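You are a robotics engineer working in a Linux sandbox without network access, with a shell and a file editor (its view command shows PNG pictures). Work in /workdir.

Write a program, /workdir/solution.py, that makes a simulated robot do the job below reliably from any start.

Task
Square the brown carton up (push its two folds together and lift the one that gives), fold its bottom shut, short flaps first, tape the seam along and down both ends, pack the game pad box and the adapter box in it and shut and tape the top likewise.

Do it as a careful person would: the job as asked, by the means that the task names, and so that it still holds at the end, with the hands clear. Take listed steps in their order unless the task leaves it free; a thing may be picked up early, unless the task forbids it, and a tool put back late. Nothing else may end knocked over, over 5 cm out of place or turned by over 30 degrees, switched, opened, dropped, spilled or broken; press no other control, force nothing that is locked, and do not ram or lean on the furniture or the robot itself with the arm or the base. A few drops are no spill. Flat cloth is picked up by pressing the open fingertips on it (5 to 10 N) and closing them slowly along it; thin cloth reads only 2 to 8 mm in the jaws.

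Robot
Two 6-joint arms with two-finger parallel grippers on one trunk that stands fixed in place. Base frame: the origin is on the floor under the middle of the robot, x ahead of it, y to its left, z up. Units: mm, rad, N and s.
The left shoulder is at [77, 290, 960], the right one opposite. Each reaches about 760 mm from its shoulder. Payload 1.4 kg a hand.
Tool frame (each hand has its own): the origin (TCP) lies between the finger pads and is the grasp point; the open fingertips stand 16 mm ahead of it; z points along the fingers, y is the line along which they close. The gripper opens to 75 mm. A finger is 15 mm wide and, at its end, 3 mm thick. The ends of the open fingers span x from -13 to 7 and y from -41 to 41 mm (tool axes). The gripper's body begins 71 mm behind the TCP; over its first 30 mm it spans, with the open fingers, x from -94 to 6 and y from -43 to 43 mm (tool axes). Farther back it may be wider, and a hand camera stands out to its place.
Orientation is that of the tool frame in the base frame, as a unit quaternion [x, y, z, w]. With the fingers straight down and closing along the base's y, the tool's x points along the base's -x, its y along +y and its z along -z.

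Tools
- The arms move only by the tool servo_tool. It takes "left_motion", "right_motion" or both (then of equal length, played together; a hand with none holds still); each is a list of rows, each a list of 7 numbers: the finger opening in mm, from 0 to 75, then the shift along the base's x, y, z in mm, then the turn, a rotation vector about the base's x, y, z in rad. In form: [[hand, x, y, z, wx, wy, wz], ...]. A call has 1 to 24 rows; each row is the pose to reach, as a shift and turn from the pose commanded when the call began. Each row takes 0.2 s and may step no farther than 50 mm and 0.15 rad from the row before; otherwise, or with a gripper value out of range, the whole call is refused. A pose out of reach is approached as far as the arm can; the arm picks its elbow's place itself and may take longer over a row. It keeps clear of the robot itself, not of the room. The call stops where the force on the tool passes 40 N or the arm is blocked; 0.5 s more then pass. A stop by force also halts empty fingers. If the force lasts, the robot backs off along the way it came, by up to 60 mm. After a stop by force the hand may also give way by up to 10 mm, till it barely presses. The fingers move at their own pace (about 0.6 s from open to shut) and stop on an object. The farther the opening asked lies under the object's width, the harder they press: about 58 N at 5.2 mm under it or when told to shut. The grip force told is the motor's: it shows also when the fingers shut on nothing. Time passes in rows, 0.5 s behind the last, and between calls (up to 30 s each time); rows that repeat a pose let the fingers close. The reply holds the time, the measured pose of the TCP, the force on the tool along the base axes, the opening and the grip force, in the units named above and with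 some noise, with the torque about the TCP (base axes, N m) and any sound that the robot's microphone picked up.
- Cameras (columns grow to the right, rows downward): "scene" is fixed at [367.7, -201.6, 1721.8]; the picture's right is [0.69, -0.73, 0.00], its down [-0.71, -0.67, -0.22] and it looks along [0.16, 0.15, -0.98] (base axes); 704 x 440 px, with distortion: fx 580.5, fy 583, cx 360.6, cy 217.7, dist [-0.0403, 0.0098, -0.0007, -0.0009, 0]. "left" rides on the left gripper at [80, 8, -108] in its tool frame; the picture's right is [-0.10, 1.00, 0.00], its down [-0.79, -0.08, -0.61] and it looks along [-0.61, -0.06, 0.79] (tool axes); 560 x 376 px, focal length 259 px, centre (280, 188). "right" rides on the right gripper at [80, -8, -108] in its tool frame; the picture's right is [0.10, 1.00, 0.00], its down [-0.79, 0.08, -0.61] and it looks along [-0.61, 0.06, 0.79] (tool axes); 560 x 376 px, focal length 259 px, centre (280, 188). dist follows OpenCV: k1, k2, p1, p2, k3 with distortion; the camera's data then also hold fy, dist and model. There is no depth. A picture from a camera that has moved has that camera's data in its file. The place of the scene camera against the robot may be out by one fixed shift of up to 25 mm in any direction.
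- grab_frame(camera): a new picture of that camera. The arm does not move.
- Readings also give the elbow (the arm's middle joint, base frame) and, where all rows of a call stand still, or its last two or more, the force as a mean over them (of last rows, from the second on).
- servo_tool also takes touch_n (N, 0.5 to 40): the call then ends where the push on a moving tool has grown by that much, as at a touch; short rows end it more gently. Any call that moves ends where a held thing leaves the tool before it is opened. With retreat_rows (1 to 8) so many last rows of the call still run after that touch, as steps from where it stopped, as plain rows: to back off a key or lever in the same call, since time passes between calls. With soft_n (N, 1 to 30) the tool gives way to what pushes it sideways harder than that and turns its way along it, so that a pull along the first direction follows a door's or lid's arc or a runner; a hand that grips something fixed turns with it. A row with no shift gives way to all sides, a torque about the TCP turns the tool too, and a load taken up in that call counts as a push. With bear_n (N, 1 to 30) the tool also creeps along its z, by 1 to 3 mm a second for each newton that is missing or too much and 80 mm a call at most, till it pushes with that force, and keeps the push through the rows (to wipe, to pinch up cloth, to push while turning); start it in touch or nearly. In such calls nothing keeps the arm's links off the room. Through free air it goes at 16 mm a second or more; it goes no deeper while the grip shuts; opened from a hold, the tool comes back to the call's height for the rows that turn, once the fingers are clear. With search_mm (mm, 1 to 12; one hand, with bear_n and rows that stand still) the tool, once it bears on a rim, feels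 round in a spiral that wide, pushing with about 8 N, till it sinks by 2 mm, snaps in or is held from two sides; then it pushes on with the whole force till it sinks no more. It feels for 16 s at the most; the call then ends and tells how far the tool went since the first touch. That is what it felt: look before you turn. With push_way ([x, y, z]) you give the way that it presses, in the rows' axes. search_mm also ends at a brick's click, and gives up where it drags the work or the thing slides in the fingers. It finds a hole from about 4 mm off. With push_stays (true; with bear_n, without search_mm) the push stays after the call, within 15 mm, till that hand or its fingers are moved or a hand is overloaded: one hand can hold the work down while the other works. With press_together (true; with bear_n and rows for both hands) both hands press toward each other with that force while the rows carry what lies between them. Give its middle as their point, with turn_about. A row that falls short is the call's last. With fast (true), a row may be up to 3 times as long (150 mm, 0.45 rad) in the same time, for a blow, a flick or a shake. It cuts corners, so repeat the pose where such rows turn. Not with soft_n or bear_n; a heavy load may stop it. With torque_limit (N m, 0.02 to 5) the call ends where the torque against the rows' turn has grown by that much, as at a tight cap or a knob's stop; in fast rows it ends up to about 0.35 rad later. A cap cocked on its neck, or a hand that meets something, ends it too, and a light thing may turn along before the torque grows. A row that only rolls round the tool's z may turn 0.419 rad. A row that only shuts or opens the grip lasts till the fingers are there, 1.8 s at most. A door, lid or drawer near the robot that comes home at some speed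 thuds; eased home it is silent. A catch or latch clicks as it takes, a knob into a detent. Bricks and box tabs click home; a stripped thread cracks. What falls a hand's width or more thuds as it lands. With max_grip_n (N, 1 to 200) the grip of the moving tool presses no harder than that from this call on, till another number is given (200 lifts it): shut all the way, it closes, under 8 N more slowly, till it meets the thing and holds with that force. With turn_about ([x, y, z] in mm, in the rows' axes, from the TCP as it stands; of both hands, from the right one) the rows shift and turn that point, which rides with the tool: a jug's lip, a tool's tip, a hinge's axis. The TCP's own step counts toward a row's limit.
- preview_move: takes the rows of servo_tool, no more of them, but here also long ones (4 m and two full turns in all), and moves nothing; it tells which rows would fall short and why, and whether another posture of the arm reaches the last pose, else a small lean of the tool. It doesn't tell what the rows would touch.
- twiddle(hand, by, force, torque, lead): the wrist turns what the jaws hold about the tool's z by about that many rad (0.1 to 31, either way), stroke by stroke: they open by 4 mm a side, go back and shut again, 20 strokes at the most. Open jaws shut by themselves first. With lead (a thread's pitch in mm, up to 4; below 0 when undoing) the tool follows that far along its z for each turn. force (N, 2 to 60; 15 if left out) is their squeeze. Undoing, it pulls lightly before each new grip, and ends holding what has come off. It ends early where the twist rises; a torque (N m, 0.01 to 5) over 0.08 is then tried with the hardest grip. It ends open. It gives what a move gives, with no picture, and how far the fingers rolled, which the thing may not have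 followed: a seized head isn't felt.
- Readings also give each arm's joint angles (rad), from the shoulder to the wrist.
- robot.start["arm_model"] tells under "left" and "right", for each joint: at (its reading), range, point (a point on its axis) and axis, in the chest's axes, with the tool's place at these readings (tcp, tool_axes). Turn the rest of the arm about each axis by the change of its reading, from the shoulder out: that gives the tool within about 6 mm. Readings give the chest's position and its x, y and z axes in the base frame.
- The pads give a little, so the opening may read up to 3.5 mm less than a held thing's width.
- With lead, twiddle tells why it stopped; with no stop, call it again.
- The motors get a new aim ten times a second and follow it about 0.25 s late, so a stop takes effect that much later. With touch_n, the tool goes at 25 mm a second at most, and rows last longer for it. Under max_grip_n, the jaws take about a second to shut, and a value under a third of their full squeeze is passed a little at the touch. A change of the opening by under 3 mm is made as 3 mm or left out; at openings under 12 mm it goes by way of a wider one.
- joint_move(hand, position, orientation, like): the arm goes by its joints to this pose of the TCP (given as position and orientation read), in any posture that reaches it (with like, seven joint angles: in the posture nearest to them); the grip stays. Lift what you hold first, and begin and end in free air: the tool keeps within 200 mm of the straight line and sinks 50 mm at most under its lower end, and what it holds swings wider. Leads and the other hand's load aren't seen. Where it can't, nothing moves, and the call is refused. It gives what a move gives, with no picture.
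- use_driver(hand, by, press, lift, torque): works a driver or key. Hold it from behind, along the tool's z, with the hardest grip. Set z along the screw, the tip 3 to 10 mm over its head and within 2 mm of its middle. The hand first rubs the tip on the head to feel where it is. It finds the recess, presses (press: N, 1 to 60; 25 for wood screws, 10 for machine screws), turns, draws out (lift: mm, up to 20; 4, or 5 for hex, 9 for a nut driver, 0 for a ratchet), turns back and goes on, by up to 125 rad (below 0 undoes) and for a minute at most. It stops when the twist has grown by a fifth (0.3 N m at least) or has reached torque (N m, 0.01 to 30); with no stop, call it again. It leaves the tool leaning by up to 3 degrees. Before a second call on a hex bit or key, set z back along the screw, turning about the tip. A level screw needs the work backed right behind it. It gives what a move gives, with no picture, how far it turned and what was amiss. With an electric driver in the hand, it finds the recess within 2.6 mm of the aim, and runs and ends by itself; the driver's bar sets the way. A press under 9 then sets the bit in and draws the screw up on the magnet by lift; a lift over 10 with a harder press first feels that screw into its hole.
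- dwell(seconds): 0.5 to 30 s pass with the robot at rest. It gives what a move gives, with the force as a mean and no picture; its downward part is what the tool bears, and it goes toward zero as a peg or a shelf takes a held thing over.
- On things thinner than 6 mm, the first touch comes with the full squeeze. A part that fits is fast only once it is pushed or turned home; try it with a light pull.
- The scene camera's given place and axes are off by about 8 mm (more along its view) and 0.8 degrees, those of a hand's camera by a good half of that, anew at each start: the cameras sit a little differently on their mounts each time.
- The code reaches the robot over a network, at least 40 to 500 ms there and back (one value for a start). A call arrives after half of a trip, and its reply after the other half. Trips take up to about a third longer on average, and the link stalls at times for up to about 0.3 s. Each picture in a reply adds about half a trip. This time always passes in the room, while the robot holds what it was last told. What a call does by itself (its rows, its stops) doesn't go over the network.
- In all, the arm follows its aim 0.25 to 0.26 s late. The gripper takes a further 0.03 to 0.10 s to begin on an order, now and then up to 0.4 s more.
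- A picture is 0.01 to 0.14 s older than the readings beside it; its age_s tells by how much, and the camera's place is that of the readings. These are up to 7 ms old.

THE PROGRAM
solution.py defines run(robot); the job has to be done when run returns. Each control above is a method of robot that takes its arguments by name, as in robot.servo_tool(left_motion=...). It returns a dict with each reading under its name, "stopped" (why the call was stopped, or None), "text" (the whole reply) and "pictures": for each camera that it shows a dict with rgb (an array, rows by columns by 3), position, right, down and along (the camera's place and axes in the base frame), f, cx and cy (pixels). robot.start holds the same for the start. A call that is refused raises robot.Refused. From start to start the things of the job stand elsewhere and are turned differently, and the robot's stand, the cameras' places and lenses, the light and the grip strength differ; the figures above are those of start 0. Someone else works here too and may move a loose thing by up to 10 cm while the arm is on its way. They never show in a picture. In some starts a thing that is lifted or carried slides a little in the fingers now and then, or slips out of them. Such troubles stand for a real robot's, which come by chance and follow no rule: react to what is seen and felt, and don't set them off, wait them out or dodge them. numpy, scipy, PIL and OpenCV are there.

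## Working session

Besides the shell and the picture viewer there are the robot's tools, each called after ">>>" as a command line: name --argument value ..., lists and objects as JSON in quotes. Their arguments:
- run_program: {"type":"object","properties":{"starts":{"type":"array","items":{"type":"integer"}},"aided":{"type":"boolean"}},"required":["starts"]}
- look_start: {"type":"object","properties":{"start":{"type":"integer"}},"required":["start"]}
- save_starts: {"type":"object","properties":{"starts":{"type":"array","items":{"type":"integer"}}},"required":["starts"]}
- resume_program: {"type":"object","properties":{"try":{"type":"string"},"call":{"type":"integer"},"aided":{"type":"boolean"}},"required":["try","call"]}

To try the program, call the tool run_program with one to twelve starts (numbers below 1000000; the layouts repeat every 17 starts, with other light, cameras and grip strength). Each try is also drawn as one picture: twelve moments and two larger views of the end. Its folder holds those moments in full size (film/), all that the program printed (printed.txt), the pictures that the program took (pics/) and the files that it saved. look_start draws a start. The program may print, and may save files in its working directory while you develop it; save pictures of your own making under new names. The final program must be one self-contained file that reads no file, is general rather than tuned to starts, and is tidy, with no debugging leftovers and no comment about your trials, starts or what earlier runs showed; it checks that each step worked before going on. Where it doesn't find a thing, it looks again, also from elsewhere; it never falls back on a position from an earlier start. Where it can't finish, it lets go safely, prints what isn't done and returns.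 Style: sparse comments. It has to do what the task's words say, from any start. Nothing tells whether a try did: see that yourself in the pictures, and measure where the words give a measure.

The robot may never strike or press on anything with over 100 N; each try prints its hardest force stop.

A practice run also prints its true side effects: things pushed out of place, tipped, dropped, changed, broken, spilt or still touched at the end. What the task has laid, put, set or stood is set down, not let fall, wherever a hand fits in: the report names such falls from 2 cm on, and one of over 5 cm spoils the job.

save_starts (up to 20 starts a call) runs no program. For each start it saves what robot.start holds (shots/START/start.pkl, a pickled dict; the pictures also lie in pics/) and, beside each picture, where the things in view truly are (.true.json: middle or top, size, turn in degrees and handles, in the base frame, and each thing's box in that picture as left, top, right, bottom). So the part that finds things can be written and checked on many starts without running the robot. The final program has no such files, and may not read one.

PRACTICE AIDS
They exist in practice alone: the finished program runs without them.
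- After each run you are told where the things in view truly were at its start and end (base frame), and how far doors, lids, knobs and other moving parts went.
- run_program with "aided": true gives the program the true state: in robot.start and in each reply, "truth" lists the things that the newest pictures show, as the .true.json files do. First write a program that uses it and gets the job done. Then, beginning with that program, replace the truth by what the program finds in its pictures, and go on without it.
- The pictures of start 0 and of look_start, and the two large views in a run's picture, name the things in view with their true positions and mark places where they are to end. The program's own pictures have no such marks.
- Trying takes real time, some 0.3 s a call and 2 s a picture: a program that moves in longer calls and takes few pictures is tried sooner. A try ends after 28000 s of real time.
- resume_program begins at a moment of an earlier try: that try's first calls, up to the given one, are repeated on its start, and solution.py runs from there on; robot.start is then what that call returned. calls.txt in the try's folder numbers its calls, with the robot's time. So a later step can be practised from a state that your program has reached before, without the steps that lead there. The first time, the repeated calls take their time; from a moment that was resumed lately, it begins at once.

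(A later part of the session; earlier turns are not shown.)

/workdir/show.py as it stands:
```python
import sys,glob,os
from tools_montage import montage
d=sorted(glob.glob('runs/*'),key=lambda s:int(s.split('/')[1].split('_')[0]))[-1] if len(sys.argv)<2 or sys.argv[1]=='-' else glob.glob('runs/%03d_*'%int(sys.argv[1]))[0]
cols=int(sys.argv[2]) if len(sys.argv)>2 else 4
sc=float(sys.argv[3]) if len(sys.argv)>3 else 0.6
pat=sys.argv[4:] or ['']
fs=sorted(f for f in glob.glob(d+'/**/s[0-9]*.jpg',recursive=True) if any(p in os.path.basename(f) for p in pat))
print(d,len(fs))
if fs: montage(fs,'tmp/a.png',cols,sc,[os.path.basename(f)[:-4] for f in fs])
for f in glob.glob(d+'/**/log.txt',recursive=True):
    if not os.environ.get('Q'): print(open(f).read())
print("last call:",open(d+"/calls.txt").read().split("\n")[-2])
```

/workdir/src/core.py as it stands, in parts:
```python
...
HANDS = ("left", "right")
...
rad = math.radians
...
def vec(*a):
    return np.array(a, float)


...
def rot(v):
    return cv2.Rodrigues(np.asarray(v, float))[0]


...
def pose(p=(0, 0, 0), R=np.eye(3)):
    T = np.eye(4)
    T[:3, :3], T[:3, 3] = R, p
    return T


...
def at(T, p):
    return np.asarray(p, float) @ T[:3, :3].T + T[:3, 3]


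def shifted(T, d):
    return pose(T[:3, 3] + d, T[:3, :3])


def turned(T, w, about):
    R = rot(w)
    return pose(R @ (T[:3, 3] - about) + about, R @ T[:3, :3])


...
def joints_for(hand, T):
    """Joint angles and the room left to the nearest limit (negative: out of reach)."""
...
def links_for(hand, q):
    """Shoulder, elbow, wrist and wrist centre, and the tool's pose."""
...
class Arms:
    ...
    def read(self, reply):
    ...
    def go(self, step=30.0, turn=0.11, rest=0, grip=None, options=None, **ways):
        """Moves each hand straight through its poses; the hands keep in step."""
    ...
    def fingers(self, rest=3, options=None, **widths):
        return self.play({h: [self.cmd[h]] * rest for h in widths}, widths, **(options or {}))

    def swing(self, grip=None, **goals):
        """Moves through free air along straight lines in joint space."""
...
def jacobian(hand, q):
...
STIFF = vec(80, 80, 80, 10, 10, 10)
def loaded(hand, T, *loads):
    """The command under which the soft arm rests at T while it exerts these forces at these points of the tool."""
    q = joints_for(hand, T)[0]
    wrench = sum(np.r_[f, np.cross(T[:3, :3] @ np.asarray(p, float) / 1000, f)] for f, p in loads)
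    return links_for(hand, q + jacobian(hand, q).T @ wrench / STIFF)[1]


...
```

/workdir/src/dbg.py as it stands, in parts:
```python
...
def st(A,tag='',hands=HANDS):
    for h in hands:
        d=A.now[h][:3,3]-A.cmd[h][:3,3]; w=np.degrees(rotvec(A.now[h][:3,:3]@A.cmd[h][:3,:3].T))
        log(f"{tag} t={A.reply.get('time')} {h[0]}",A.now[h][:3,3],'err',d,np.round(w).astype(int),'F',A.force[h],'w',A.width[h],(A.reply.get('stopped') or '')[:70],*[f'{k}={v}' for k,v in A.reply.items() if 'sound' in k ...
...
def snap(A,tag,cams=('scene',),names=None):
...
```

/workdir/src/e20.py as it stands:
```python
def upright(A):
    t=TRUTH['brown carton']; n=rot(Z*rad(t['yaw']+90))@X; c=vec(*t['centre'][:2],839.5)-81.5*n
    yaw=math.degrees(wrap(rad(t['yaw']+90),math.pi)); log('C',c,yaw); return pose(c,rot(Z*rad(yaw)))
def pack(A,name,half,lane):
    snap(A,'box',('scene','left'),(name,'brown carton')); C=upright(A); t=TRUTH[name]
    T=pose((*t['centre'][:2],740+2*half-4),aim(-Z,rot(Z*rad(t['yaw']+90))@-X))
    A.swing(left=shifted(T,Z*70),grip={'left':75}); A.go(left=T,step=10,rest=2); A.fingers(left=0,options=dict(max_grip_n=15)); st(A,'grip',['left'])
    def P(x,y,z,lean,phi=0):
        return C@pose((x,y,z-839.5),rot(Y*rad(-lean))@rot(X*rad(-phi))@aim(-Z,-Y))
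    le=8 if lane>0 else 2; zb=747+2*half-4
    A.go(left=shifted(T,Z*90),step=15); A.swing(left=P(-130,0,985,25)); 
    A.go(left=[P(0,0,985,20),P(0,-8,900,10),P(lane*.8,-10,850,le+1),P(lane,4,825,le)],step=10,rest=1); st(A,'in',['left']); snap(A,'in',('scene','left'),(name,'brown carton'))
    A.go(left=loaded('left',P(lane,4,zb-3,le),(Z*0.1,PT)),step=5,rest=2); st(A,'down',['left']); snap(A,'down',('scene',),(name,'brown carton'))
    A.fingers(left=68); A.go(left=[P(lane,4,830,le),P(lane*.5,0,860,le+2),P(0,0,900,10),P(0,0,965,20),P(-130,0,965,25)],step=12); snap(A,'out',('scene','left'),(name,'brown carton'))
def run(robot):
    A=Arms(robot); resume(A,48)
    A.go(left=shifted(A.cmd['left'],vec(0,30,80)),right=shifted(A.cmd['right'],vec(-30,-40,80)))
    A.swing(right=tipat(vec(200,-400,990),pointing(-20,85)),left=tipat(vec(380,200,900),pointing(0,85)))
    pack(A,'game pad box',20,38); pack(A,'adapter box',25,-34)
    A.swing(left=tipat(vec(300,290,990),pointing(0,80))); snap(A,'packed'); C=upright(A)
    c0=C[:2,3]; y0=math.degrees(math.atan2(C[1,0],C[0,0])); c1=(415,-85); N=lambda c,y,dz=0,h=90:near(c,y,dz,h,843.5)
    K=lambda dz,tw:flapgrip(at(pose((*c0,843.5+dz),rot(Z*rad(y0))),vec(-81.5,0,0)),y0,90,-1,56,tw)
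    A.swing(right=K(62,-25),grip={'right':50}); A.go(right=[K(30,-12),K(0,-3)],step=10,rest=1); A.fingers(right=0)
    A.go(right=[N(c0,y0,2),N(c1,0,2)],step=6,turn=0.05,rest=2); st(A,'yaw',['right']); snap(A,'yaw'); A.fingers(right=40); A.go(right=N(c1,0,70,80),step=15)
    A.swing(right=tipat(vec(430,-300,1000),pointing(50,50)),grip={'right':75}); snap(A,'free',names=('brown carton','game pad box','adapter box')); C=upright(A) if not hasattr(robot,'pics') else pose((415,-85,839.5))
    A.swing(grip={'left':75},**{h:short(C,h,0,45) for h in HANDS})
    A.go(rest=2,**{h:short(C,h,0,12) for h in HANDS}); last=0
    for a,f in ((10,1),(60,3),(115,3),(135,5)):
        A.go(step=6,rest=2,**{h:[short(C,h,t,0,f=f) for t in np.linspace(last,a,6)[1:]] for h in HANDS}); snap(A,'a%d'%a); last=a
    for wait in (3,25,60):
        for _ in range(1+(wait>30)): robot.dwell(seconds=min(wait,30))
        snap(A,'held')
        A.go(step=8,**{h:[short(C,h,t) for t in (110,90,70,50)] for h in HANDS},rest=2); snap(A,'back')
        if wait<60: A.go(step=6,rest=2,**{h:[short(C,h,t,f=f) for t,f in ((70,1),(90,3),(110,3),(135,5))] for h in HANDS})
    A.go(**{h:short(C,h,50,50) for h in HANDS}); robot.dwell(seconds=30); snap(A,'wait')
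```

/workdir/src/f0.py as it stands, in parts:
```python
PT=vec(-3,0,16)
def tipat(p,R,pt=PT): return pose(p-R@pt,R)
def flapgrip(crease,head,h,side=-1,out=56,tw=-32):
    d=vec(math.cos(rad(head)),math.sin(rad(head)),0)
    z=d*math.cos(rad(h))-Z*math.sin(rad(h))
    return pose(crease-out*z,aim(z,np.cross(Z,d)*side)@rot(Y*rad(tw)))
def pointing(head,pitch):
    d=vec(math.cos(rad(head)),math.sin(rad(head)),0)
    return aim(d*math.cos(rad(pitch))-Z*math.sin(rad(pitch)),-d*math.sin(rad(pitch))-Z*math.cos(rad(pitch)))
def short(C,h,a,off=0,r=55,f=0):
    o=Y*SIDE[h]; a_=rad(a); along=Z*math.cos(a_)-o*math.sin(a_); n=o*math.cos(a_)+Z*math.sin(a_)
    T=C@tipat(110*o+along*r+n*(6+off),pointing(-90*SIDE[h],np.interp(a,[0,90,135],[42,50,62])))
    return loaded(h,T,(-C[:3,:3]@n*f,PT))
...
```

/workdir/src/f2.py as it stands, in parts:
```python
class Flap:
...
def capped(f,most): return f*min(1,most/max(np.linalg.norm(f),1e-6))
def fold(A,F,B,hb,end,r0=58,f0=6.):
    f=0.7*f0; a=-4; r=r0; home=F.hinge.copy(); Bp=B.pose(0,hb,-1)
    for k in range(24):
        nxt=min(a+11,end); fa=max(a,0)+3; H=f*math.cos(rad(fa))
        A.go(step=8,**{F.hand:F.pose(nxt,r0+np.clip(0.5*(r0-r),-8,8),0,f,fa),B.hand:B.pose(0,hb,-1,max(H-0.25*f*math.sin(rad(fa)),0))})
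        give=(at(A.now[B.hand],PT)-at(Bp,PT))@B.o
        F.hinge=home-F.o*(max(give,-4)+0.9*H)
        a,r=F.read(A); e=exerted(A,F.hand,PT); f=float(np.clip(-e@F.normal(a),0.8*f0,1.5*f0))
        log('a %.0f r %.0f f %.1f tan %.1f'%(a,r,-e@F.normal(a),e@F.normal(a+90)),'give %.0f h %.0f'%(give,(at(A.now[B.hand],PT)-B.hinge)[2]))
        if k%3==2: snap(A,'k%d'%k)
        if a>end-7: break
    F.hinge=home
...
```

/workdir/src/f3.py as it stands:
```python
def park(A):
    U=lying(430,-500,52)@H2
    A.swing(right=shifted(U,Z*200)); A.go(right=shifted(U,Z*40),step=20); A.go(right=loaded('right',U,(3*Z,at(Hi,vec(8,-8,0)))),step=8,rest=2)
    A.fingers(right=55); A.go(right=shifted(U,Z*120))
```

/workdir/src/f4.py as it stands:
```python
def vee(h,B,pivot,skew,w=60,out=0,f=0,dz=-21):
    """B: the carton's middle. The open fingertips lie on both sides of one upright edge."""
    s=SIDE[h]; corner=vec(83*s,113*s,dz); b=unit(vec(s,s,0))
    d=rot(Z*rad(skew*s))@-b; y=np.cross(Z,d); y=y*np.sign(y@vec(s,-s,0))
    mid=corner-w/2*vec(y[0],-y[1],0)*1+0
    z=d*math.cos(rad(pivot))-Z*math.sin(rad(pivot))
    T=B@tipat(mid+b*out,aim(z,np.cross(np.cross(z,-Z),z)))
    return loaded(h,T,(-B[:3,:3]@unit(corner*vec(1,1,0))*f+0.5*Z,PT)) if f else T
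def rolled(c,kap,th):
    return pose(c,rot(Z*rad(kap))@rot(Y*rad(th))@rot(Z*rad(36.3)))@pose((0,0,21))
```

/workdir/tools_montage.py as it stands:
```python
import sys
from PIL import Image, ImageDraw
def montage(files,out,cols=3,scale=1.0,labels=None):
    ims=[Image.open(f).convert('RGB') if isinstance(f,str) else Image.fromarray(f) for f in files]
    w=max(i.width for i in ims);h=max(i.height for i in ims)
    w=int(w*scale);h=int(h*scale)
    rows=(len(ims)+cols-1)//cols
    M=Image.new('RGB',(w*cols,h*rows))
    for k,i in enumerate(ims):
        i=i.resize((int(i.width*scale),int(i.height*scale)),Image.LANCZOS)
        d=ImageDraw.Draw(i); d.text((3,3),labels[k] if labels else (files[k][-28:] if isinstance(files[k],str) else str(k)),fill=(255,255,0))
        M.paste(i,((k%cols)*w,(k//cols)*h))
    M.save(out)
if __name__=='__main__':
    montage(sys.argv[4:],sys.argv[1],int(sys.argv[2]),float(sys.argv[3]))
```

```bash
cd /workdir; python3 show.py 49 4 0.62
```

```text
runs/049_start15 28
   box bB=90.2 fB=90.2 lB=90 lW=87.7 rB=90 rW=87.7 ncarton[452, -125, 792] y-138.0 t90 epadbox[450, 125, 760] y-90.0 t0
C [397.5 -64.4 839.5] -48.00000000000001
grip t=388.4 l [450.5 125.9 776.4] err [0.5 0.9 0.4] [0 0 0] F [-0.9  0.5  0.4] w 56.2 
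in t=400.1 l [434.2 -73.4 870.9] err [ 8.3 16.6 45.9] [ 2 -3  1] F [-2.4  2.6 14.1] w 56.2 
   in bB=90.2 fB=90.2 lB=90 lW=87.7 rB=90 rW=87.7 ncarton[460, -165, 808] y-137.0 t90 epadbox[434, -78, 858] y-48.0 t9
down t=403.1 l [423.7 -82.9 783.3] err [-2.3  7.3  2.8] [2 1 0] F [-0.1  1.1  2.7] w 56.2 
   down bB=90.2 fB=90.2 lB=89.9 lW=87.7 rB=89.9 rW=87.7 ncarton[471, -148, 792] y-142.0 t90 epadbox[421, -87, 770] y-48.0 t6
   out bB=90.2 fB=90.2 lB=89.9 lW=87.7 rB=89.9 rW=87.7 ncarton[471, -139, 792] y-139.0 t90 epadbox[419, -81, 767] y-46.0 t0
   box bB=90.2 fB=90.2 lB=89.9 lW=87.7 rB=89.9 rW=87.7 ncarton[471, -139, 792] y-139.0 t90 pterbox[450, 220, 765] y-90.0 t0
C [417.5 -77.5 839.5] -49.0
grip t=419.3 l [449.9 219.8 787.2] err [-0.1 -0.2  1.2] [0 0 0] F [ 0.4 -0.   0.4] w 55.1 
in t=430.8 l [393.9 -54.6 832.5] err [-4.3 -5.4  7.5] [0 0 0] F [-1.1 -0.9  1.6] w 54.7 
   in bB=90.2 bT=-2.3 fB=90.2 lB=89.9 lW=87.7 rB=89.9 rW=87.7 ncarton[462, -135, 792] y-141.0 t90 pterbox[389, -62, 813] y-49.0 t5
down t=433.4 l [393.2 -55.2 829.4] err [-5.2 -5.8 39. ] [-2  1  0] F [ 2.3 -1.4 14.5] w 54.7 
   down bB=90.2 bT=-3.1 fB=90.2 lB=89.9 lW=87.7 rB=89.9 rW=87.7 ncarton[462, -135, 792] y-141.0 t90 pterbox[389, -62, 812] y-49.0 t5
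   out bB=90.2 fB=90.2 lB=89.9 lW=87.7 rB=89.9 rW=87.7 ncarton[461, -127, 792] y-139.0 t90 pterbox[392, -61, 812] y-50.0 t0
   packed bB=90.2 lB=89.9 lW=87.7 rB=89.9 rW=87.7 ncarton[461, -127, 792] y-139.0 t90
C [407.5 -65.5 839.5] -49.0
yaw t=456.5 r [333.  -83.1 899. ] err [-0.5  1.9 -2.5] [ 0  0 -1] F [ 2.   2.5 -0.5] w 2.7 
   yaw bB=90.2 fB=90.2 lB=89.9 lW=87.7 rB=89.9 rW=87.7 ncarton[495, -87, 792] y-92.0 t90
   free bB=90.2 fB=90.2 lB=89.9 lW=87.7 rB=89.9 rW=87.7 ncarton[495, -87, 792] y-92.0 t90 epadbox[417, -86, 767] y1.0 t0 pterbox[400, -94, 812] y-3.0 t0
   a10 bB=90.2 fB=90.2 lB=89.9 lT=5 lW=87.7 rB=89.9 rT=7.6 rW=87.7 ncarton[495, -87, 792] y-92.0 t90
   a60 bB=90.1 fB=90.1 lB=89.9 lT=45.7 lW=87.7 rB=89.9 rT=50.1 rW=87.7 ncarton[495, -88, 792] y-92.0 t90
   a115 bB=90.1 fB=90.1 lB=89.8 lT=90.6 lW=87.7 rB=89.8 rT=90.6 rW=87.7 ncarton[495, -88, 792] y-92.0 t90
   a135 bB=90.1 fB=90.1 lB=89.8 lT=91 lW=87.7 rB=89.8 rT=91 rW=87.7 ncarton[495, -88, 792] y-92.0 t90
   held bB=90.1 fB=90.1 lB=89.8 lT=91 lW=87.7 rB=89.8 rT=91 rW=87.7 ncarton[495, -88, 792] y-92.0 t90
   back bB=90.1 fB=90.1 lB=89.8 lT=53.2 lW=87.7 rB=89.8 rT=53.2 rW=87.7 ncarton[495, -88, 792] y-92.0 t90
   held bB=90 fB=90 lB=89.7 lT=91.1 lW=87.7 rB=89.7 rT=91.1 rW=87.7 ncarton[495, -88, 792] y-92.0 t90
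   back bB=90 fB=90 lB=89.7 lT=53.8 lW=87.7 rB=89.7 rT=53.9 rW=87.7 ncarton[495, -88, 792] y-92.0 t90
   held bB=90 fB=90 lB=89.7 lT=91.1 lW=87.8 rB=89.7 rT=91.1 rW=87.8 ncarton[496, -87, 792] y-92.0 t90
   back bB=90 fB=90 lB=89.7 lT=53.8 lW=87.8 rB=89.7 rT=53.9 rW=87.8 ncarton[496, -87, 792] y-92.0 t90
   wait bB=90 fB=90 lB=89.7 lT=53.8 lW=87.8 rB=89.7 rT=53.9 rW=87.8 ncarton[496, -87, 792] y-92.0 t90

last call: 306 624.2 s grab_frame
```

View /workdir/tmp/a.png

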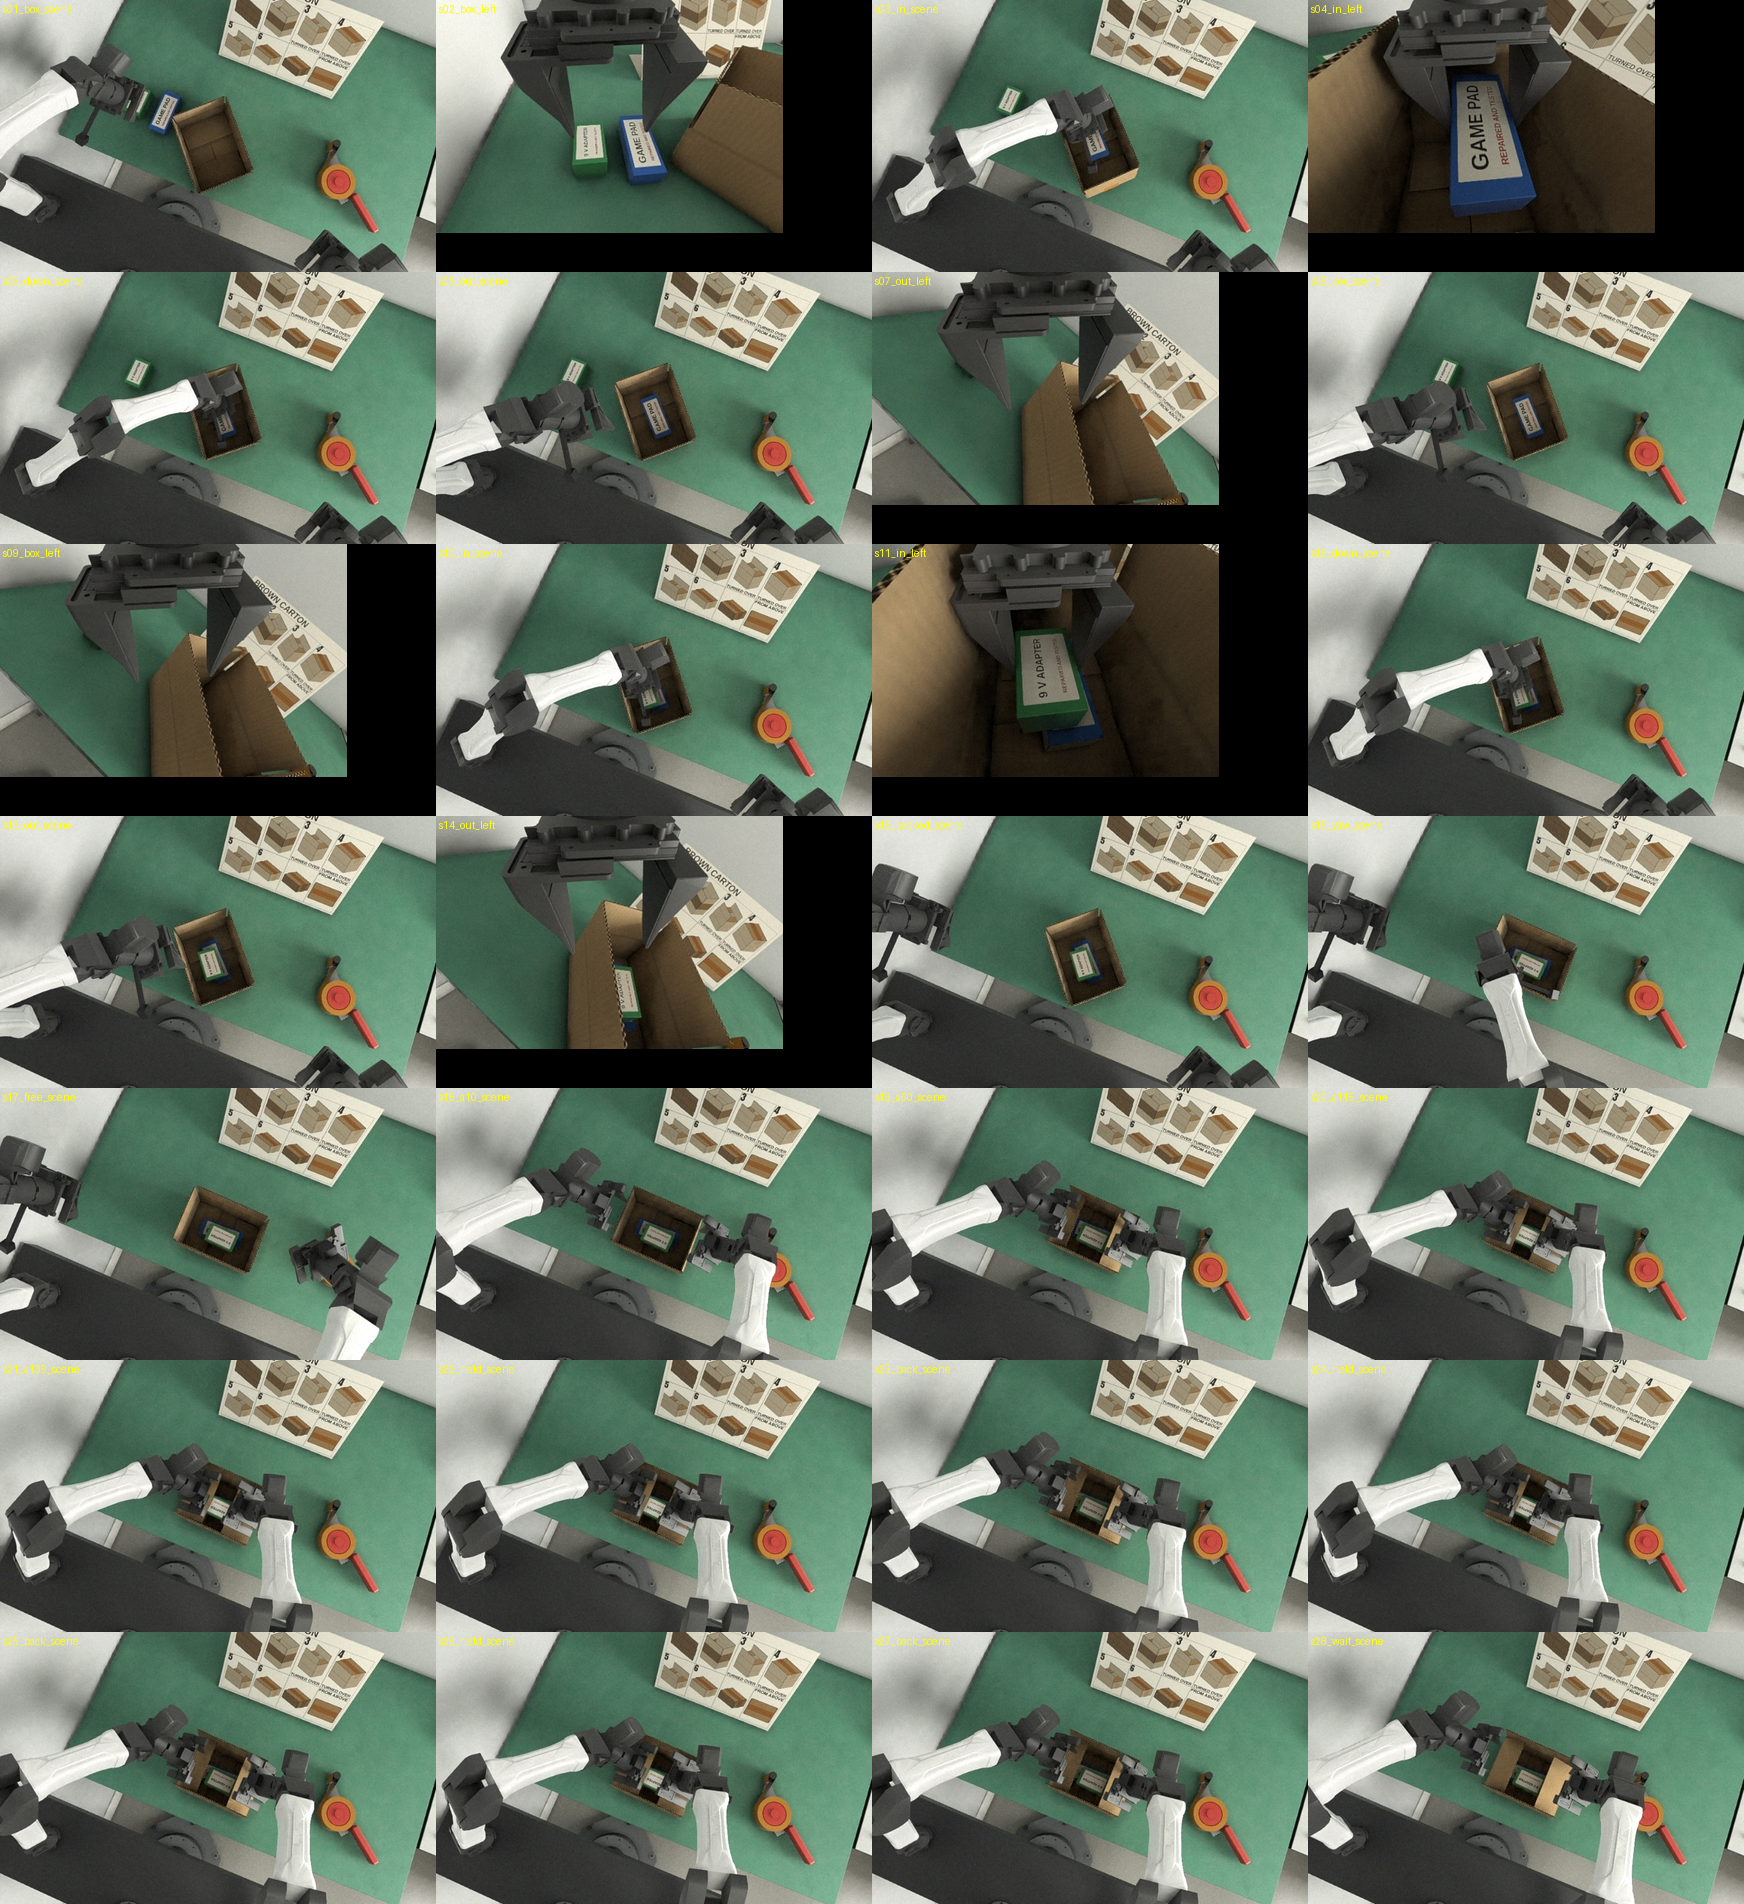

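```bash
cd /workdir
python3 - <<'E'
s=open('src/e20.py').read()
s=s.replace("A.go(left=shifted(T,Z*90),step=15); A.swing(left=P(-130,0,985,25)); ","A.go(left=[shifted(T,Z*60),turned(shifted(T,vec(-60,20,220)),Y*-.35,T[:3,3]+vec(-60,20,220))],step=15); A.swing(left=P(-60,0,995,25)); ")
i=s.index("    for wait in (3,25,60)")
s=s[:i]+'''    A.go(step=8,**{h:[short(C,h,t) for t in (110,90,70)]+[short(C,h,60,50)] for h in HANDS},rest=2); snap(A,'back',names=('brown carton','game pad box','adapter box'))
    C=upright(A) if not hasattr(robot,'pics') else C; c0=C[:2,3]; y0=math.degrees(math.atan2(C[1,0],C[0,0])); c1=(415,-80)
    A.go(left=shifted(A.cmd['left'],vec(0,60,70)),right=shifted(A.cmd['right'],vec(0,-30,70)))
    A.swing(left=tipat(vec(430,190,980),pointing(-70,45)),right=N(c0,y0,62,80),grip={'right':40,'left':0}); A.go(right=N(c0,y0),step=10,rest=1); A.fingers(right=0)
    A.go(right=[N(c0,y0,2),N(c1,63,2)],step=6,turn=0.05,rest=2); A.fingers(right=40); A.go(right=N(c1,63,62,80),step=15)
    C=pose((*c1,839.5),rot(Z*rad(63)))
    R=Flap(C,'right',-X,80,4,0,([18,70],[76,66])); A.go(right=R.pose(0,100,35),grip={'right':75}); snap(A,'turned',names=('brown carton','game pad box','adapter box'))
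    if not hasattr(robot,'pics'): C=upright(A)
    L=Flap(C,'left',X,80,4,-155,([0,70],[30,40])); R=Flap(C,'right',-X,80,4,0,([18,70],[76,66])); RB=Flap(C,'right',-X,80,4,0,([0,1],[40,40]))
    A.swing(left=L.pose(0,60,30)); A.go(left=L.pose(0,24,10),right=R.pose(0,58,25)); A.go(step=8,left=L.pose(0,24,2),right=R.pose(0,58,8))
    fold(A,R,L,24,88); snap(A,'near')
    A.go(step=10,right=[R.pose(60,55,5),R.pose(35,45,15),RB.pose(0,10,15),RB.pose(0,-6,0)],left=[L.pose(0,24,8),L.pose(0,58,6)]); snap(A,'between')
    fold(A,L,RB,-6,88); snap(A,'far')
    A.go(step=10,left=[L.pose(60,58,10),L.pose(35,60,30)],right=RB.pose(0,20,30)); snap(A,'up')
'''
open('src/e20.py','w').write(s)
E
./mk.sh src/core.py src/dbg.py src/gun0.py src/f0.py src/f1.py src/f2.py src/f3.py src/f4.py src/e20.py
CEN=[452,-125,792] YAW=-138 python3 dry.py 48 229
```

```text
call 1 right margin 0.04 row 4/4 [ 357. -276.  935.] [-0.36  0.62  1.63  1.5   0.89  0.74] ['go:176', 'run:394']
call 2 right margin 0.05 row 1/14 [ 347. -284.  942.] [-0.37  0.55  1.65  1.49  0.94  0.67] ['swing:188', 'run:395']
call 44 right margin -0.09 row 23/24 [ 378. -153.  902.] [ 0.52  0.27  1.83  1.08  1.53 -2.15] ['go:176', 'run:411']
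call 45 right margin -0.09 row 1/1 [ 378. -153.  902.] [ 0.52  0.27  1.83  1.08  1.53 -2.15] ['go:176', 'run:411']
call 46 right margin -0.09 row 1/3 [ 378. -153.  902.] [ 0.52  0.27  1.83  1.08  1.53 -2.15] ['fingers:179', 'run:411']
call 47 right margin -0.16 row 4/4 [ 374. -161.  961.] [ 0.45  0.07  1.83  1.13  1.42 -2.22] ['go:176', 'run:411']
call 48 right margin -0.06 row 1/15 [ 372. -164.  960.] [ 0.45  0.07  1.83  1.13  1.42 -2.12] ['go:176', 'run:413']
dry run done: 60 calls, t=514
```

```bash
cd /workdir; python3 - <<'E'
s=open('src/e20.py').read()
s=s.replace("A.go(right=[N(c0,y0,2),N(c1,63,2)],step=6,turn=0.05,rest=2); A.fingers(right=40); A.go(right=N(c1,63,62,80),step=15)",
"""A.go(right=[N(c0,y0,2),N(c1,30,2)],step=6,turn=0.05,rest=2); A.fingers(right=40); A.go(right=N(c1,30,62,85),step=15)
    M=lambda y,dz=0:flapgrip(at(pose((*c1,843.5+dz),rot(Z*rad(y))),vec(-81.5,0,0)),y,90,1,56,3)
    A.swing(right=M(30,62)); A.go(right=M(30),step=10,rest=1); A.fingers(right=0)
    A.go(right=[M(30,2),M(63,2)],step=6,turn=0.05,rest=2); A.fingers(right=40); A.go(right=M(63,62),step=15)""").replace("A.go(right=R.pose(0,100,35),grip","A.swing(right=R.pose(0,110,35),grip")
open('src/e20.py','w').write(s)
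E
./mk.sh src/core.py src/dbg.py src/gun0.py src/f0.py src/f1.py src/f2.py src/f3.py src/f4.py src/e20.py
CEN=[452,-125,792] YAW=-138 python3 dry.py 48 229
```

```text
call 1 right margin 0.04 row 4/4 [ 357. -276.  935.] [-0.36  0.62  1.63  1.5   0.89  0.74] ['go:176', 'run:394']
call 2 right margin 0.05 row 1/14 [ 347. -284.  942.] [-0.37  0.55  1.65  1.49  0.94  0.67] ['swing:188', 'run:395']
dry run done: 66 calls, t=526
```

>>> resume_program --try "048_start15" --call 229 --aided true

```text
start 15: the program ran to its end; ended at 574 s after 150 calls; force stops 0; side effects: carton back top is still touched; picture: runs/050_start15/film.png
truly, at the start (base frame, mm): brown carton middle [440.0, -85.0, 742.0], turned -90.0 degrees; game pad box middle [450.0, 125.0, 760.0], turned -90.0 degrees; brown carton inside top [395.0, -85.0, 823.0], turned -90.0 degrees; adapter box middle [450.0, 220.0, 765.0], turned -90.0 degrees; red tape gun middle [460.0, -494.0, 769.0], turned 0.0 degrees; brown carton right bottom flap middle [353.0, -275.0, 745.0], turned to -0.0 degrees (shut 90.0, open 0.0); brown carton back bottom flap middle [349.0, -245.0, 751.0], turned to 0.0 degrees (shut 90.0, open 0.0); brown carton left bottom flap middle [353.0, -55.0, 748.0], turned to 0.0 degrees (shut 90.0, open 0.0); brown carton left wall middle [440.0, -55.0, 748.0], turned to 2.0 degrees (shut 90.0, open 0.0); brown carton front bottom flap middle [349.0, -85.0, 742.0], turned to 0.0 degrees (shut 90.0, open 0.0); brown carton back wall middle [440.0, -245.0, 751.0], turned to 178.0 degrees (shut 90.0, open 0.0); brown carton left top flap middle [527.0, -55.0, 748.0], turned to 0.0 degrees (shut 90.0, open 0.0); brown carton front top flap middle [531.0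, -85.0, 742.0], turned to 0.0 degrees (shut 90.0, open 0.0); brown carton back top flap middle [531.0, -245.0, 751.0], turned to 0.0 degrees (shut 90.0, open 0.0)
truly, at the end (base frame, mm): brown carton middle [439.0, -39.0, 792.0], turned -27.0 degrees; game pad box middle [421.0, -76.0, 767.0], turned 65.0 degrees; brown carton inside top [402.0, -111.0, 748.0], turned -27.0 degrees; adapter box middle [394.0, -128.0, 772.0], turned 66.0 degrees; brown carton back top flap middle [365.0, -183.0, 884.0], turned to 1.5 degrees (shut 90.0, open 0.0); brown carton front top flap middle [439.0, -40.0, 884.0], turned to 1.5 degrees (shut 90.0, open 0.0); brown carton back wall middle [364.0, -184.0, 792.0], turned to 90.0 degrees (shut 90.0, open 0.0); brown carton left top flap middle [335.0, -78.0, 855.0], turned to 67.0 degrees (shut 90.0, open 0.0); brown carton right top flap middle [468.0, -145.0, 854.0], turned to 68.2 degrees (shut 90.0, open 0.0); brown carton back bottom flap middle [383.0, -148.0, 742.0], turned to 90.0 degrees (shut 90.0, open 0.0); brown carton left wall middle [302.0, -61.0, 792.0], turned to 90.0 degrees (shut 90.0, open 0.0); brown carton left bottom flap middle [338.0, -79.0, 745.0], turned to 89.7 degrees (shut 90.0, open 0.0); brown carton right wall middle [501.0, -163.0, 792.0], turned to 90.0 degrees (shut 90.0, open 0.0); brown carton right bottom flap middle [465.0, -144.0, 745.0], turned to 89.7 degrees (shut 90.0, open 0.0); brown carton front bottom flap middle [420.0, -75.0, 742.0], turned to 90.0 degrees (shut 90.0, open 0.0); red tape gun middle [433.0, -503.0, 769.0], turned 51.0 degrees
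truly, parts that move: brown carton right bottom flap turns from 90 (shut) to 0 (open) degrees: -0 at the start, -0 to 90 on the way, 89.7 at the end; brown carton back bottom flap turns from 90 (shut) to 0 (open) degrees: 0 at the start, 0 to 90.2 on the way, 90 at the end; brown carton left bottom flap turns from 90 (shut) to 0 (open) degrees: 0 at the start, 0 to 90 on the way, 89.7 at the end; brown carton left wall turns from 90 (shut) to 0 (open) degrees: 2 at the start, 2 to 90 on the way, 90 at the end; brown carton front bottom flap turns from 90 (shut) to 0 (open) degrees: 0 at the start, 0 to 90.2 on the way, 90 at the end; brown carton back wall turns from 90 (shut) to 0 (open) degrees: 178 at the start, 90 to 178 on the way, 90 at the end; brown carton left top flap turns from 90 (shut) to 0 (open) degrees: 0 at the start, 0 to 120.3 on the way, 67 at the end; brown carton front top flap turns from 90 (shut) to 0 (open) degrees: 0 at the start, 0 to 6.7 on the way, 1.5 at the end
```

```bash
cd /workdir; python3 show.py - 5 0.5 scene | sed 's/bB=[0-9.]* //;s/fB=[0-9.]* //;s/lB=[0-9.]* //;s/rB=[0-9.]* //;s/[lr]W=[0-9.]* //g'
```

```text
runs/050_start15 37
   box ncarton[452, -125, 792] y-138.0 t90 epadbox[450, 125, 760] y-90.0 t0
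C [397.5 -64.4 839.5] -48.00000000000001
grip t=388.4 l [450.  126.  775.7] err [ 0.   1.  -0.3] [0 0 0] F [0.2 0.2 0.3] w 56.2 
in t=400.7 l [421.3 -85.5 819.6] err [-4.6  4.5 -5.4] [1 1 0] F [-2.   0.8 -1.2] w 56.2 
   in ncarton[452, -125, 792] y-138.0 t90 epadbox[417, -91, 807] y-48.0 t8
down t=403.7 l [424.9 -88.6 783.4] err [-1.1  1.6  2.9] [1 0 0] F [-0.5  0.1  1.9] w 56.2 
   down ncarton[452, -125, 792] y-138.0 t90 epadbox[422, -94, 771] y-48.0 t9
   out ncarton[455, -129, 792] y-140.0 t90 epadbox[424, -96, 767] y-48.0 t0
   box ncarton[455, -129, 792] y-140.0 t90 pterbox[450, 220, 765] y-90.0 t0
C [402.6 -66.6 839.5] -50.0
grip t=419.8 l [449.8 220.  787.3] err [-0.2  0.   1.3] [0 0 0] F [ 0.  -0.1  0.3] w 55.1 
in t=432.2 l [385.  -38.1 823.4] err [ 1.2 -0.1 -1.6] [0 0 0] F [ 1.6 -1.1  0. ] w 55.1 
   in bT=-2.1 ncarton[446, -124, 792] y-141.0 t90 pterbox[379, -46, 804] y-50.0 t5
down t=434.7 l [384.  -36.8 797.3] err [0.1 1.3 7. ] [0 0 0] F [ 0.7 -1.   3. ] w 54.7 
   down ncarton[445, -122, 792] y-141.0 t90 pterbox[379, -44, 778] y-50.0 t5
   out ncarton[443, -118, 792] y-141.0 t90 pterbox[377, -43, 772] y-50.0 t0
   packed ncarton[443, -118, 792] y-141.0 t90
C [391.7 -54.7 839.5] -51.0
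yaw t=457.9 r [333.3 -83.4 899.8] err [-0.2  1.6 -1.7] [ 0  0 -1] F [ 2.2  2.9 -0. ] w 2.7 
   yaw ncarton[495, -91, 792] y-93.0 t90
   free ncarton[495, -91, 792] y-93.0 t90 epadbox[454, -92, 767] y-2.0 t0 pterbox[396, -90, 772] y-2.0 t0
   a10 lT=3.7 rT=7.5 ncarton[495, -91, 792] y-93.0 t90
   a60 lT=45.1 rT=50.5 ncarton[495, -91, 792] y-93.0 t90
   a115 lT=105.1 rT=112.8 ncarton[495, -91, 792] y-93.0 t90
   a135 lT=120.3 rT=120.3 ncarton[495, -91, 792] y-93.0 t90
   back lT=67 rT=68.2 ncarton[495, -91, 792] y-93.0 t90 epadbox[454, -91, 767] y-2.0 t0 pterbox[395, -89, 772] y-2.0 t0
   turned lT=66.9 rT=68.2 ncarton[456, -6, 792] y-30.0 t90 epadbox[438, -43, 767] y61.0 t0 pterbox[410, -95, 772] y61.0 t0
a -5 r 61 f 5.1 tan -1.8 give 1 h 25
a -5 r 61 f 6.6 tan -3.0 give 2 h 25
a -4 r 60 f 8.0 tan -2.9 give 1 h 25
   k2 bT=2.1 fT=1.9 lT=66.9 rT=68.2 ncarton[457, -4, 792] y-29.0 t90
a 0 r 60 f 9.4 tan -2.7 give -0 h 26
a 5 r 61 f 10.4 tan -2.1 give -1 h 29
a 6 r 60 f 10.7 tan -2.8 give -1 h 28
   k5 bT=6.7 fT=6.1 lT=67.1 rT=68.5 ncarton[458, -3, 792] y-28.0 t90
a 5 r 60 f 11.0 tan -2.9 give -0 h 29
a 5 r 60 f 11.0 tan -2.8 give -0 h 29
a 5 r 60 f 11.0 tan -2.9 give -0 h 29
   k8 bT=6.7 fT=6.2 lT=67.2 rT=68.6 ncarton[458, -2, 792] y-28.0 t90
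a 5 r 60 f 11.0 tan -2.9 give -0 h 29
a 5 r 60 f 11.0 tan -2.9 give -0 h 29
a 5 r 60 f 11.0 tan -2.9 give -0 h 29
   k11 bT=6.7 fT=6.2 lT=67.3 rT=68.7 ncarton[458, -2, 792] y-28.0 t90
a 5 r 60 f 11.0 tan -2.9 give -0 h 29
a 6 r 60 f 11.0 tan -2.9 give -0 h 29
a 5 r 60 f 11.0 tan -2.9 give -0 h 29
   k14 bT=6.8 fT=6.3 lT=67.4 rT=68.8 ncarton[458, -2, 792] y-28.0 t90
a 5 r 60 f 11.0 tan -2.8 give -0 h 29
a 6 r 60 f 11.0 tan -2.8 give -0 h 29
a 6 r 60 f 11.0 tan -2.9 give -0 h 29
   k17 bT=6.8 fT=6.3 lT=67.5 rT=68.9 ncarton[459, -2, 792] y-28.0 t90
a 6 r 60 f 11.0 tan -2.9 give -0 h 29
a 6 r 60 f 11.0 tan -2.9 give -0 h 29
a 6 r 60 f 11.0 tan -2.9 give -0 h 29
   k20 bT=6.8 fT=6.4 lT=67.6 rT=69 ncarton[459, -2, 792] y-28.0 t90
a 6 r 60 f 11.0 tan -2.9 give -0 h 29
a 6 r 60 f 11.0 tan -2.8 give -0 h 29
a 6 r 60 f 11.0 tan -2.9 give -0 h 29
   k23 bT=6.9 fT=6.4 lT=67.7 rT=69.1 ncarton[459, -2, 792] y-28.0 t90
   near bT=6.9 fT=6.4 lT=67.7 rT=69.1 ncarton[459, -2, 792] y-28.0 t90
   between fT=3.5 lT=67 rT=68.2 ncarton[464, 7, 792] y-29.0 t90
a 11 r 57 f 3.2 tan 0.7 give -4 h -3
a 12 r 52 f 6.1 tan 0.6 give -3 h -4
a 12 r 52 f 7.6 tan 0.7 give -3 h -4
   k2 fT=6.3 lT=67 rT=68.2 ncarton[453, -10, 795] y-27.0 t91
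a 12 r 52 f 9.1 tan 0.5 give -2 h -4
a 11 r 53 f 11.0 tan 0.1 give -2 h -4
a 11 r 53 f 11.3 tan 0.0 give -2 h -4
   k5 fT=6.5 lT=67.1 rT=68.2 ncarton[453, -10, 797] y-27.0 t92
a 11 r 53 f 11.4 tan -0.0 give -2 h -4
a 12 r 53 f 11.4 tan -0.1 give -2 h -4
a 12 r 53 f 11.4 tan -0.1 give -2 h -4
   k8 fT=6.6 lT=67.3 rT=68.2 ncarton[453, -11, 797] y-27.0 t92
a 12 r 53 f 11.4 tan -0.0 give -2 h -4
a 12 r 53 f 11.4 tan -0.1 give -2 h -4
a 12 r 54 f 11.5 tan -0.1 give -2 h -4
   k11 fT=6.6 lT=67.4 rT=68.2 ncarton[453, -11, 798] y-27.0 t92
a 12 r 54 f 11.4 tan -0.1 give -2 h -4
a 12 r 54 f 11.5 tan -0.1 give -2 h -4
a 12 r 54 f 11.4 tan -0.1 give -2 h -4
   k14 fT=6.6 lT=67.4 rT=68.2 ncarton[453, -11, 798] y-27.0 t92
a 12 r 54 f 11.5 tan -0.1 give -2 h -4
a 12 r 54 f 11.5 tan -0.2 give -2 h -4
a 12 r 54 f 11.5 tan -0.2 give -2 h -4
   k17 fT=6.7 lT=67.5 rT=68.3 ncarton[453, -11, 798] y-27.0 t92
a 12 r 54 f 11.5 tan -0.1 give -2 h -4
a 12 r 54 f 11.5 tan -0.2 give -2 h -4
a 12 r 54 f 11.5 tan -0.2 give -1 h -4
   k20 fT=6.7 lT=67.6 rT=68.4 ncarton[453, -11, 798] y-27.0 t92
a 12 r 54 f 11.5 tan -0.2 give -1 h -4
a 12 r 54 f 11.4 tan -0.2 give -1 h -4
a 12 r 54 f 11.4 tan -0.2 give -1 h -4
   k23 fT=6.7 lT=67.6 rT=68.4 ncarton[453, -11, 798] y-27.0 t92
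   far fT=6.7 lT=67.6 rT=68.4 ncarton[453, -11, 798] y-27.0 t92
   up lT=67 rT=68.2 ncarton[439, -39, 792] y-27.0 t90

last call: 379 573.6 s grab_frame
```

```bash
cd /workdir
python3 - <<'E'
s=open('src/e20.py').read()
s=s.replace("    A.swing(left=shifted(T,Z*70),grip","    T=T@pose((26 if half==20 else 22,0,0))\n    A.swing(left=shifted(T,Z*70),grip")
s=s.replace("pack(A,'game pad box',20,38); pack(A,'adapter box',25,-34)","pack(A,'game pad box',20,42); pack(A,'adapter box',25,-28)")
i=s.index("    A.swing(grip={'left':75},**{h:short"); j=s.index("    C=upright(A) if not hasattr(robot,'pics') else C; c0")
s=s[:i]+'''    CC={'left':C@pose((-25,0,0)),'right':C}
    A.swing(grip={'left':0},**{h:short(CC[h],h,0,45) for h in HANDS})
    A.go(rest=2,**{h:short(CC[h],h,0,12) for h in HANDS}); last=0
    for a,f in ((10,1),(60,3),(115,3),(152,4)):
        A.go(step=6,rest=2,**{h:[short(CC[h],h,min(t,105) if h=='left' else t,0,f=f) for t in np.linspace(last,a,6)[1:]] for h in HANDS}); snap(A,'a%d'%a); last=a
    Lh=loaded('left',C@tipat(vec(-30,66,0),pointing(-90,38)),(-Z*4,PT))
    A.go(step=8,left=Lh,right=[short(C,'right',t) for t in (130,110,90,70)]+[short(C,'right',60,50)],rest=2); snap(A,'back',names=('brown carton','game pad box','adapter box'))
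    Cn=upright(A) if not hasattr(robot,'pics') else C; y0=math.degrees(math.atan2(Cn[1,0],Cn[0,0]))
    def Fp(a,out=56,tw=0):
        return flapgrip(at(Cn,vec(81.5,-62,4)),y0,90-a,-1,out,tw)
    A.go(right=shifted(A.cmd['right'],vec(0,-50,70)))
    A.swing(right=Fp(0,112,-20),grip={'right':40}); A.go(right=Fp(0,56,-20),step=10,rest=1); A.fingers(right=0,options=dict(max_grip_n=200)); snap(A,'pinch')
    def W(a):
        T=Fp(a,56,-20); q=joints_for('right',T)[0]; m=-Cn[:3,1]*0.5
        return links_for('right',q+jacobian('right',q).T@np.r_[0,0,-3,m]/STIFF)[1]
    for a in (15,30,42,52):
        A.go(right=W(a),step=5,turn=0.04,rest=1); st(A,'tw%d'%a,['right']); snap(A,'tw%d'%a)
    A.go(right=Fp(29,56,-20),step=5,turn=0.05,rest=1); A.fingers(right=30); A.go(right=Fp(27,115,-20),step=10); snap(A,'tucked')
    A.go(left=[A.cmd['left']@pose((0,0,-20)),shifted(A.cmd['left']@pose((0,0,-60)),Z*20)],step=10); snap(A,'let')
'''+s[j:]
s=s.replace("A.go(left=shifted(A.cmd['left'],vec(0,60,70)),right=shifted(A.cmd['right'],vec(0,-30,70)))","A.go(left=shifted(A.cmd['left'],vec(0,60,70)),right=shifted(A.cmd['right'],vec(-30,-30,30)))")
s=s.replace("A.go(left=L.pose(0,24,10),right=R.pose(0,58,25)); A.go(step=8,left=L.pose(0,24,2),right=R.pose(0,58,8))\n    fold(A,R,L,24,88)","A.go(left=L.pose(0,-8,12),right=R.pose(0,58,25)); A.go(step=8,left=L.pose(0,-8,2),right=R.pose(0,58,8))\n    fold(A,R,L,-8,88)")
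s=s.replace("left=[L.pose(0,24,8),L.pose(0,58,6)]); snap(A,'between')\n    fold(A,L,RB,-6,88)","left=[L.pose(0,-8,10),L.pose(0,58,6),L.pose(15,58,6)]); snap(A,'between')\n    fold(A,L,RB,-6,88,a=20)")
open('src/e21.py','w').write(s)
s=open('src/f2.py').read().replace("def fold(A,F,B,hb,end,r0=58,f0=6.):\n    f=0.7*f0; a=-4;","def fold(A,F,B,hb,end,r0=58,f0=6.,a=-4):\n    f=0.7*f0;").replace("range(24)","range(16)")
open('src/f2.py','w').write(s)
E
./mk.sh src/core.py src/dbg.py src/gun0.py src/f0.py src/f1.py src/f2.py src/f3.py src/f4.py src/e21.py
CEN=[452,-125,792] YAW=-138 python3 dry.py 48 229
```

```text
call 1 right margin 0.04 row 4/4 [ 357. -276.  935.] [-0.36  0.62  1.63  1.5   0.89  0.74] ['go:176', 'run:395']
call 2 right margin 0.05 row 1/14 [ 347. -284.  942.] [-0.37  0.55  1.65  1.49  0.94  0.67] ['swing:188', 'run:396']
dry run done: 79 calls, t=548
```

>>> resume_program --try "048_start15" --call 229 --aided true

```text
start 15: the program ran to its end; ended at 575 s after 130 calls; force stops 0; side effects: none; picture: runs/051_start15/film.png
truly, at the start (base frame, mm): brown carton middle [440.0, -85.0, 742.0], turned -90.0 degrees; game pad box middle [450.0, 125.0, 760.0], turned -90.0 degrees; brown carton inside top [395.0, -85.0, 823.0], turned -90.0 degrees; adapter box middle [450.0, 220.0, 765.0], turned -90.0 degrees; red tape gun middle [460.0, -494.0, 769.0], turned 0.0 degrees; brown carton right bottom flap middle [353.0, -275.0, 745.0], turned to -0.0 degrees (shut 90.0, open 0.0); brown carton back bottom flap middle [349.0, -245.0, 751.0], turned to 0.0 degrees (shut 90.0, open 0.0); brown carton left bottom flap middle [353.0, -55.0, 748.0], turned to 0.0 degrees (shut 90.0, open 0.0); brown carton left wall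 middle [440.0, -55.0, 748.0], turned to 2.0 degrees (shut 90.0, open 0.0); brown carton front bottom flap middle [349.0, -85.0, 742.0], turned to 0.0 degrees (shut 90.0, open 0.0); brown carton back wall middle [440.0, -245.0, 751.0], turned to 178.0 degrees (shut 90.0, open 0.0); brown carton left top flap middle [527.0, -55.0, 748.0], turned to 0.0 degrees (shut 90.0, open 0.0); brown carton front top flap middle [531.0, -85.0, 742.0], turned to 0.0 degrees (shut 90.0, open 0.0); brown carton back top flap middle [531.0, -245.0, 751.0], turned to 0.0 degrees (shut 90.0, open 0.0)
truly, at the end (base frame, mm): brown carton middle [456.0, -7.0, 792.0], turned -27.0 degrees; game pad box middle [418.0, -22.0, 767.0], turned 64.0 degrees; brown carton inside top [418.0, -80.0, 748.0], turned -27.0 degrees; adapter box middle [393.0, -92.0, 771.0], turned 62.0 degrees; brown carton front top flap middle [444.0, -30.0, 874.0], turned to 39.7 degrees (shut 90.0, open 0.0); brown carton back top flap middle [393.0, -131.0, 876.0], turned to 36.8 degrees (shut 90.0, open 0.0); brown carton back wall middle [382.0, -153.0, 792.0], turned to 90.4 degrees (shut 90.0, open 0.0); brown carton left top flap middle [355.0, -47.0, 842.0], turned to 86.5 degrees (shut 90.0, open 0.0); brown carton right top flap middle [482.0, -112.0, 842.0], turned to 86.2 degrees (shut 90.0, open 0.0); brown carton back bottom flap middle [400.0, -117.0, 742.0], turned to 90.0 degrees (shut 90.0, open 0.0); brown carton left wall middle [319.0, -29.0, 792.0], turned to 89.6 degrees (shut 90.0, open 0.0); brown carton front bottom flap middle [437.0, -43.0, 742.0], turned to 90.0 degrees (shut 90.0, open 0.0); brown carton right wall middle [518.0, -131.0, 792.0], turned to 89.6 degrees (shut 90.0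, open 0.0); brown carton right bottom flap middle [482.0, -112.0, 745.0], turned to 89.7 degrees (shut 90.0, open 0.0); red tape gun middle [433.0, -503.0, 769.0], turned 51.0 degrees; leaflet middle [810.0, -165.0, 873.0], turned -90.0 degrees
truly, parts that move: brown carton right bottom flap turns from 90 (shut) to 0 (open) degrees: -0 at the start, -0 to 90 on the way, 89.7 at the end; brown carton back bottom flap turns from 90 (shut) to 0 (open) degrees: 0 at the start, 0 to 90.2 on the way, 90 at the end; brown carton left bottom flap turns from 90 (shut) to 0 (open) degrees: 0 at the start, 0 to 90 on the way, 89.7 at the end; brown carton left wall turns from 90 (shut) to 0 (open) degrees: 2 at the start, 2 to 89.6 on the way, 89.6 at the end; brown carton front bottom flap turns from 90 (shut) to 0 (open) degrees: 0 at the start, 0 to 90.2 on the way, 90 at the end; brown carton back wall turns from 90 (shut) to 0 (open) degrees: 178 at the start, 90.4 to 178 on the way, 90.4 at the end; brown carton left top flap turns from 90 (shut) to 0 (open) degrees: 0 at the start, 0 to 98.5 on the way, 86.5 at the end; brown carton front top flap turns from 90 (shut) to 0 (open) degrees: 0 at the start, 0 to 80.4 on the way, 39.7 at the end
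```

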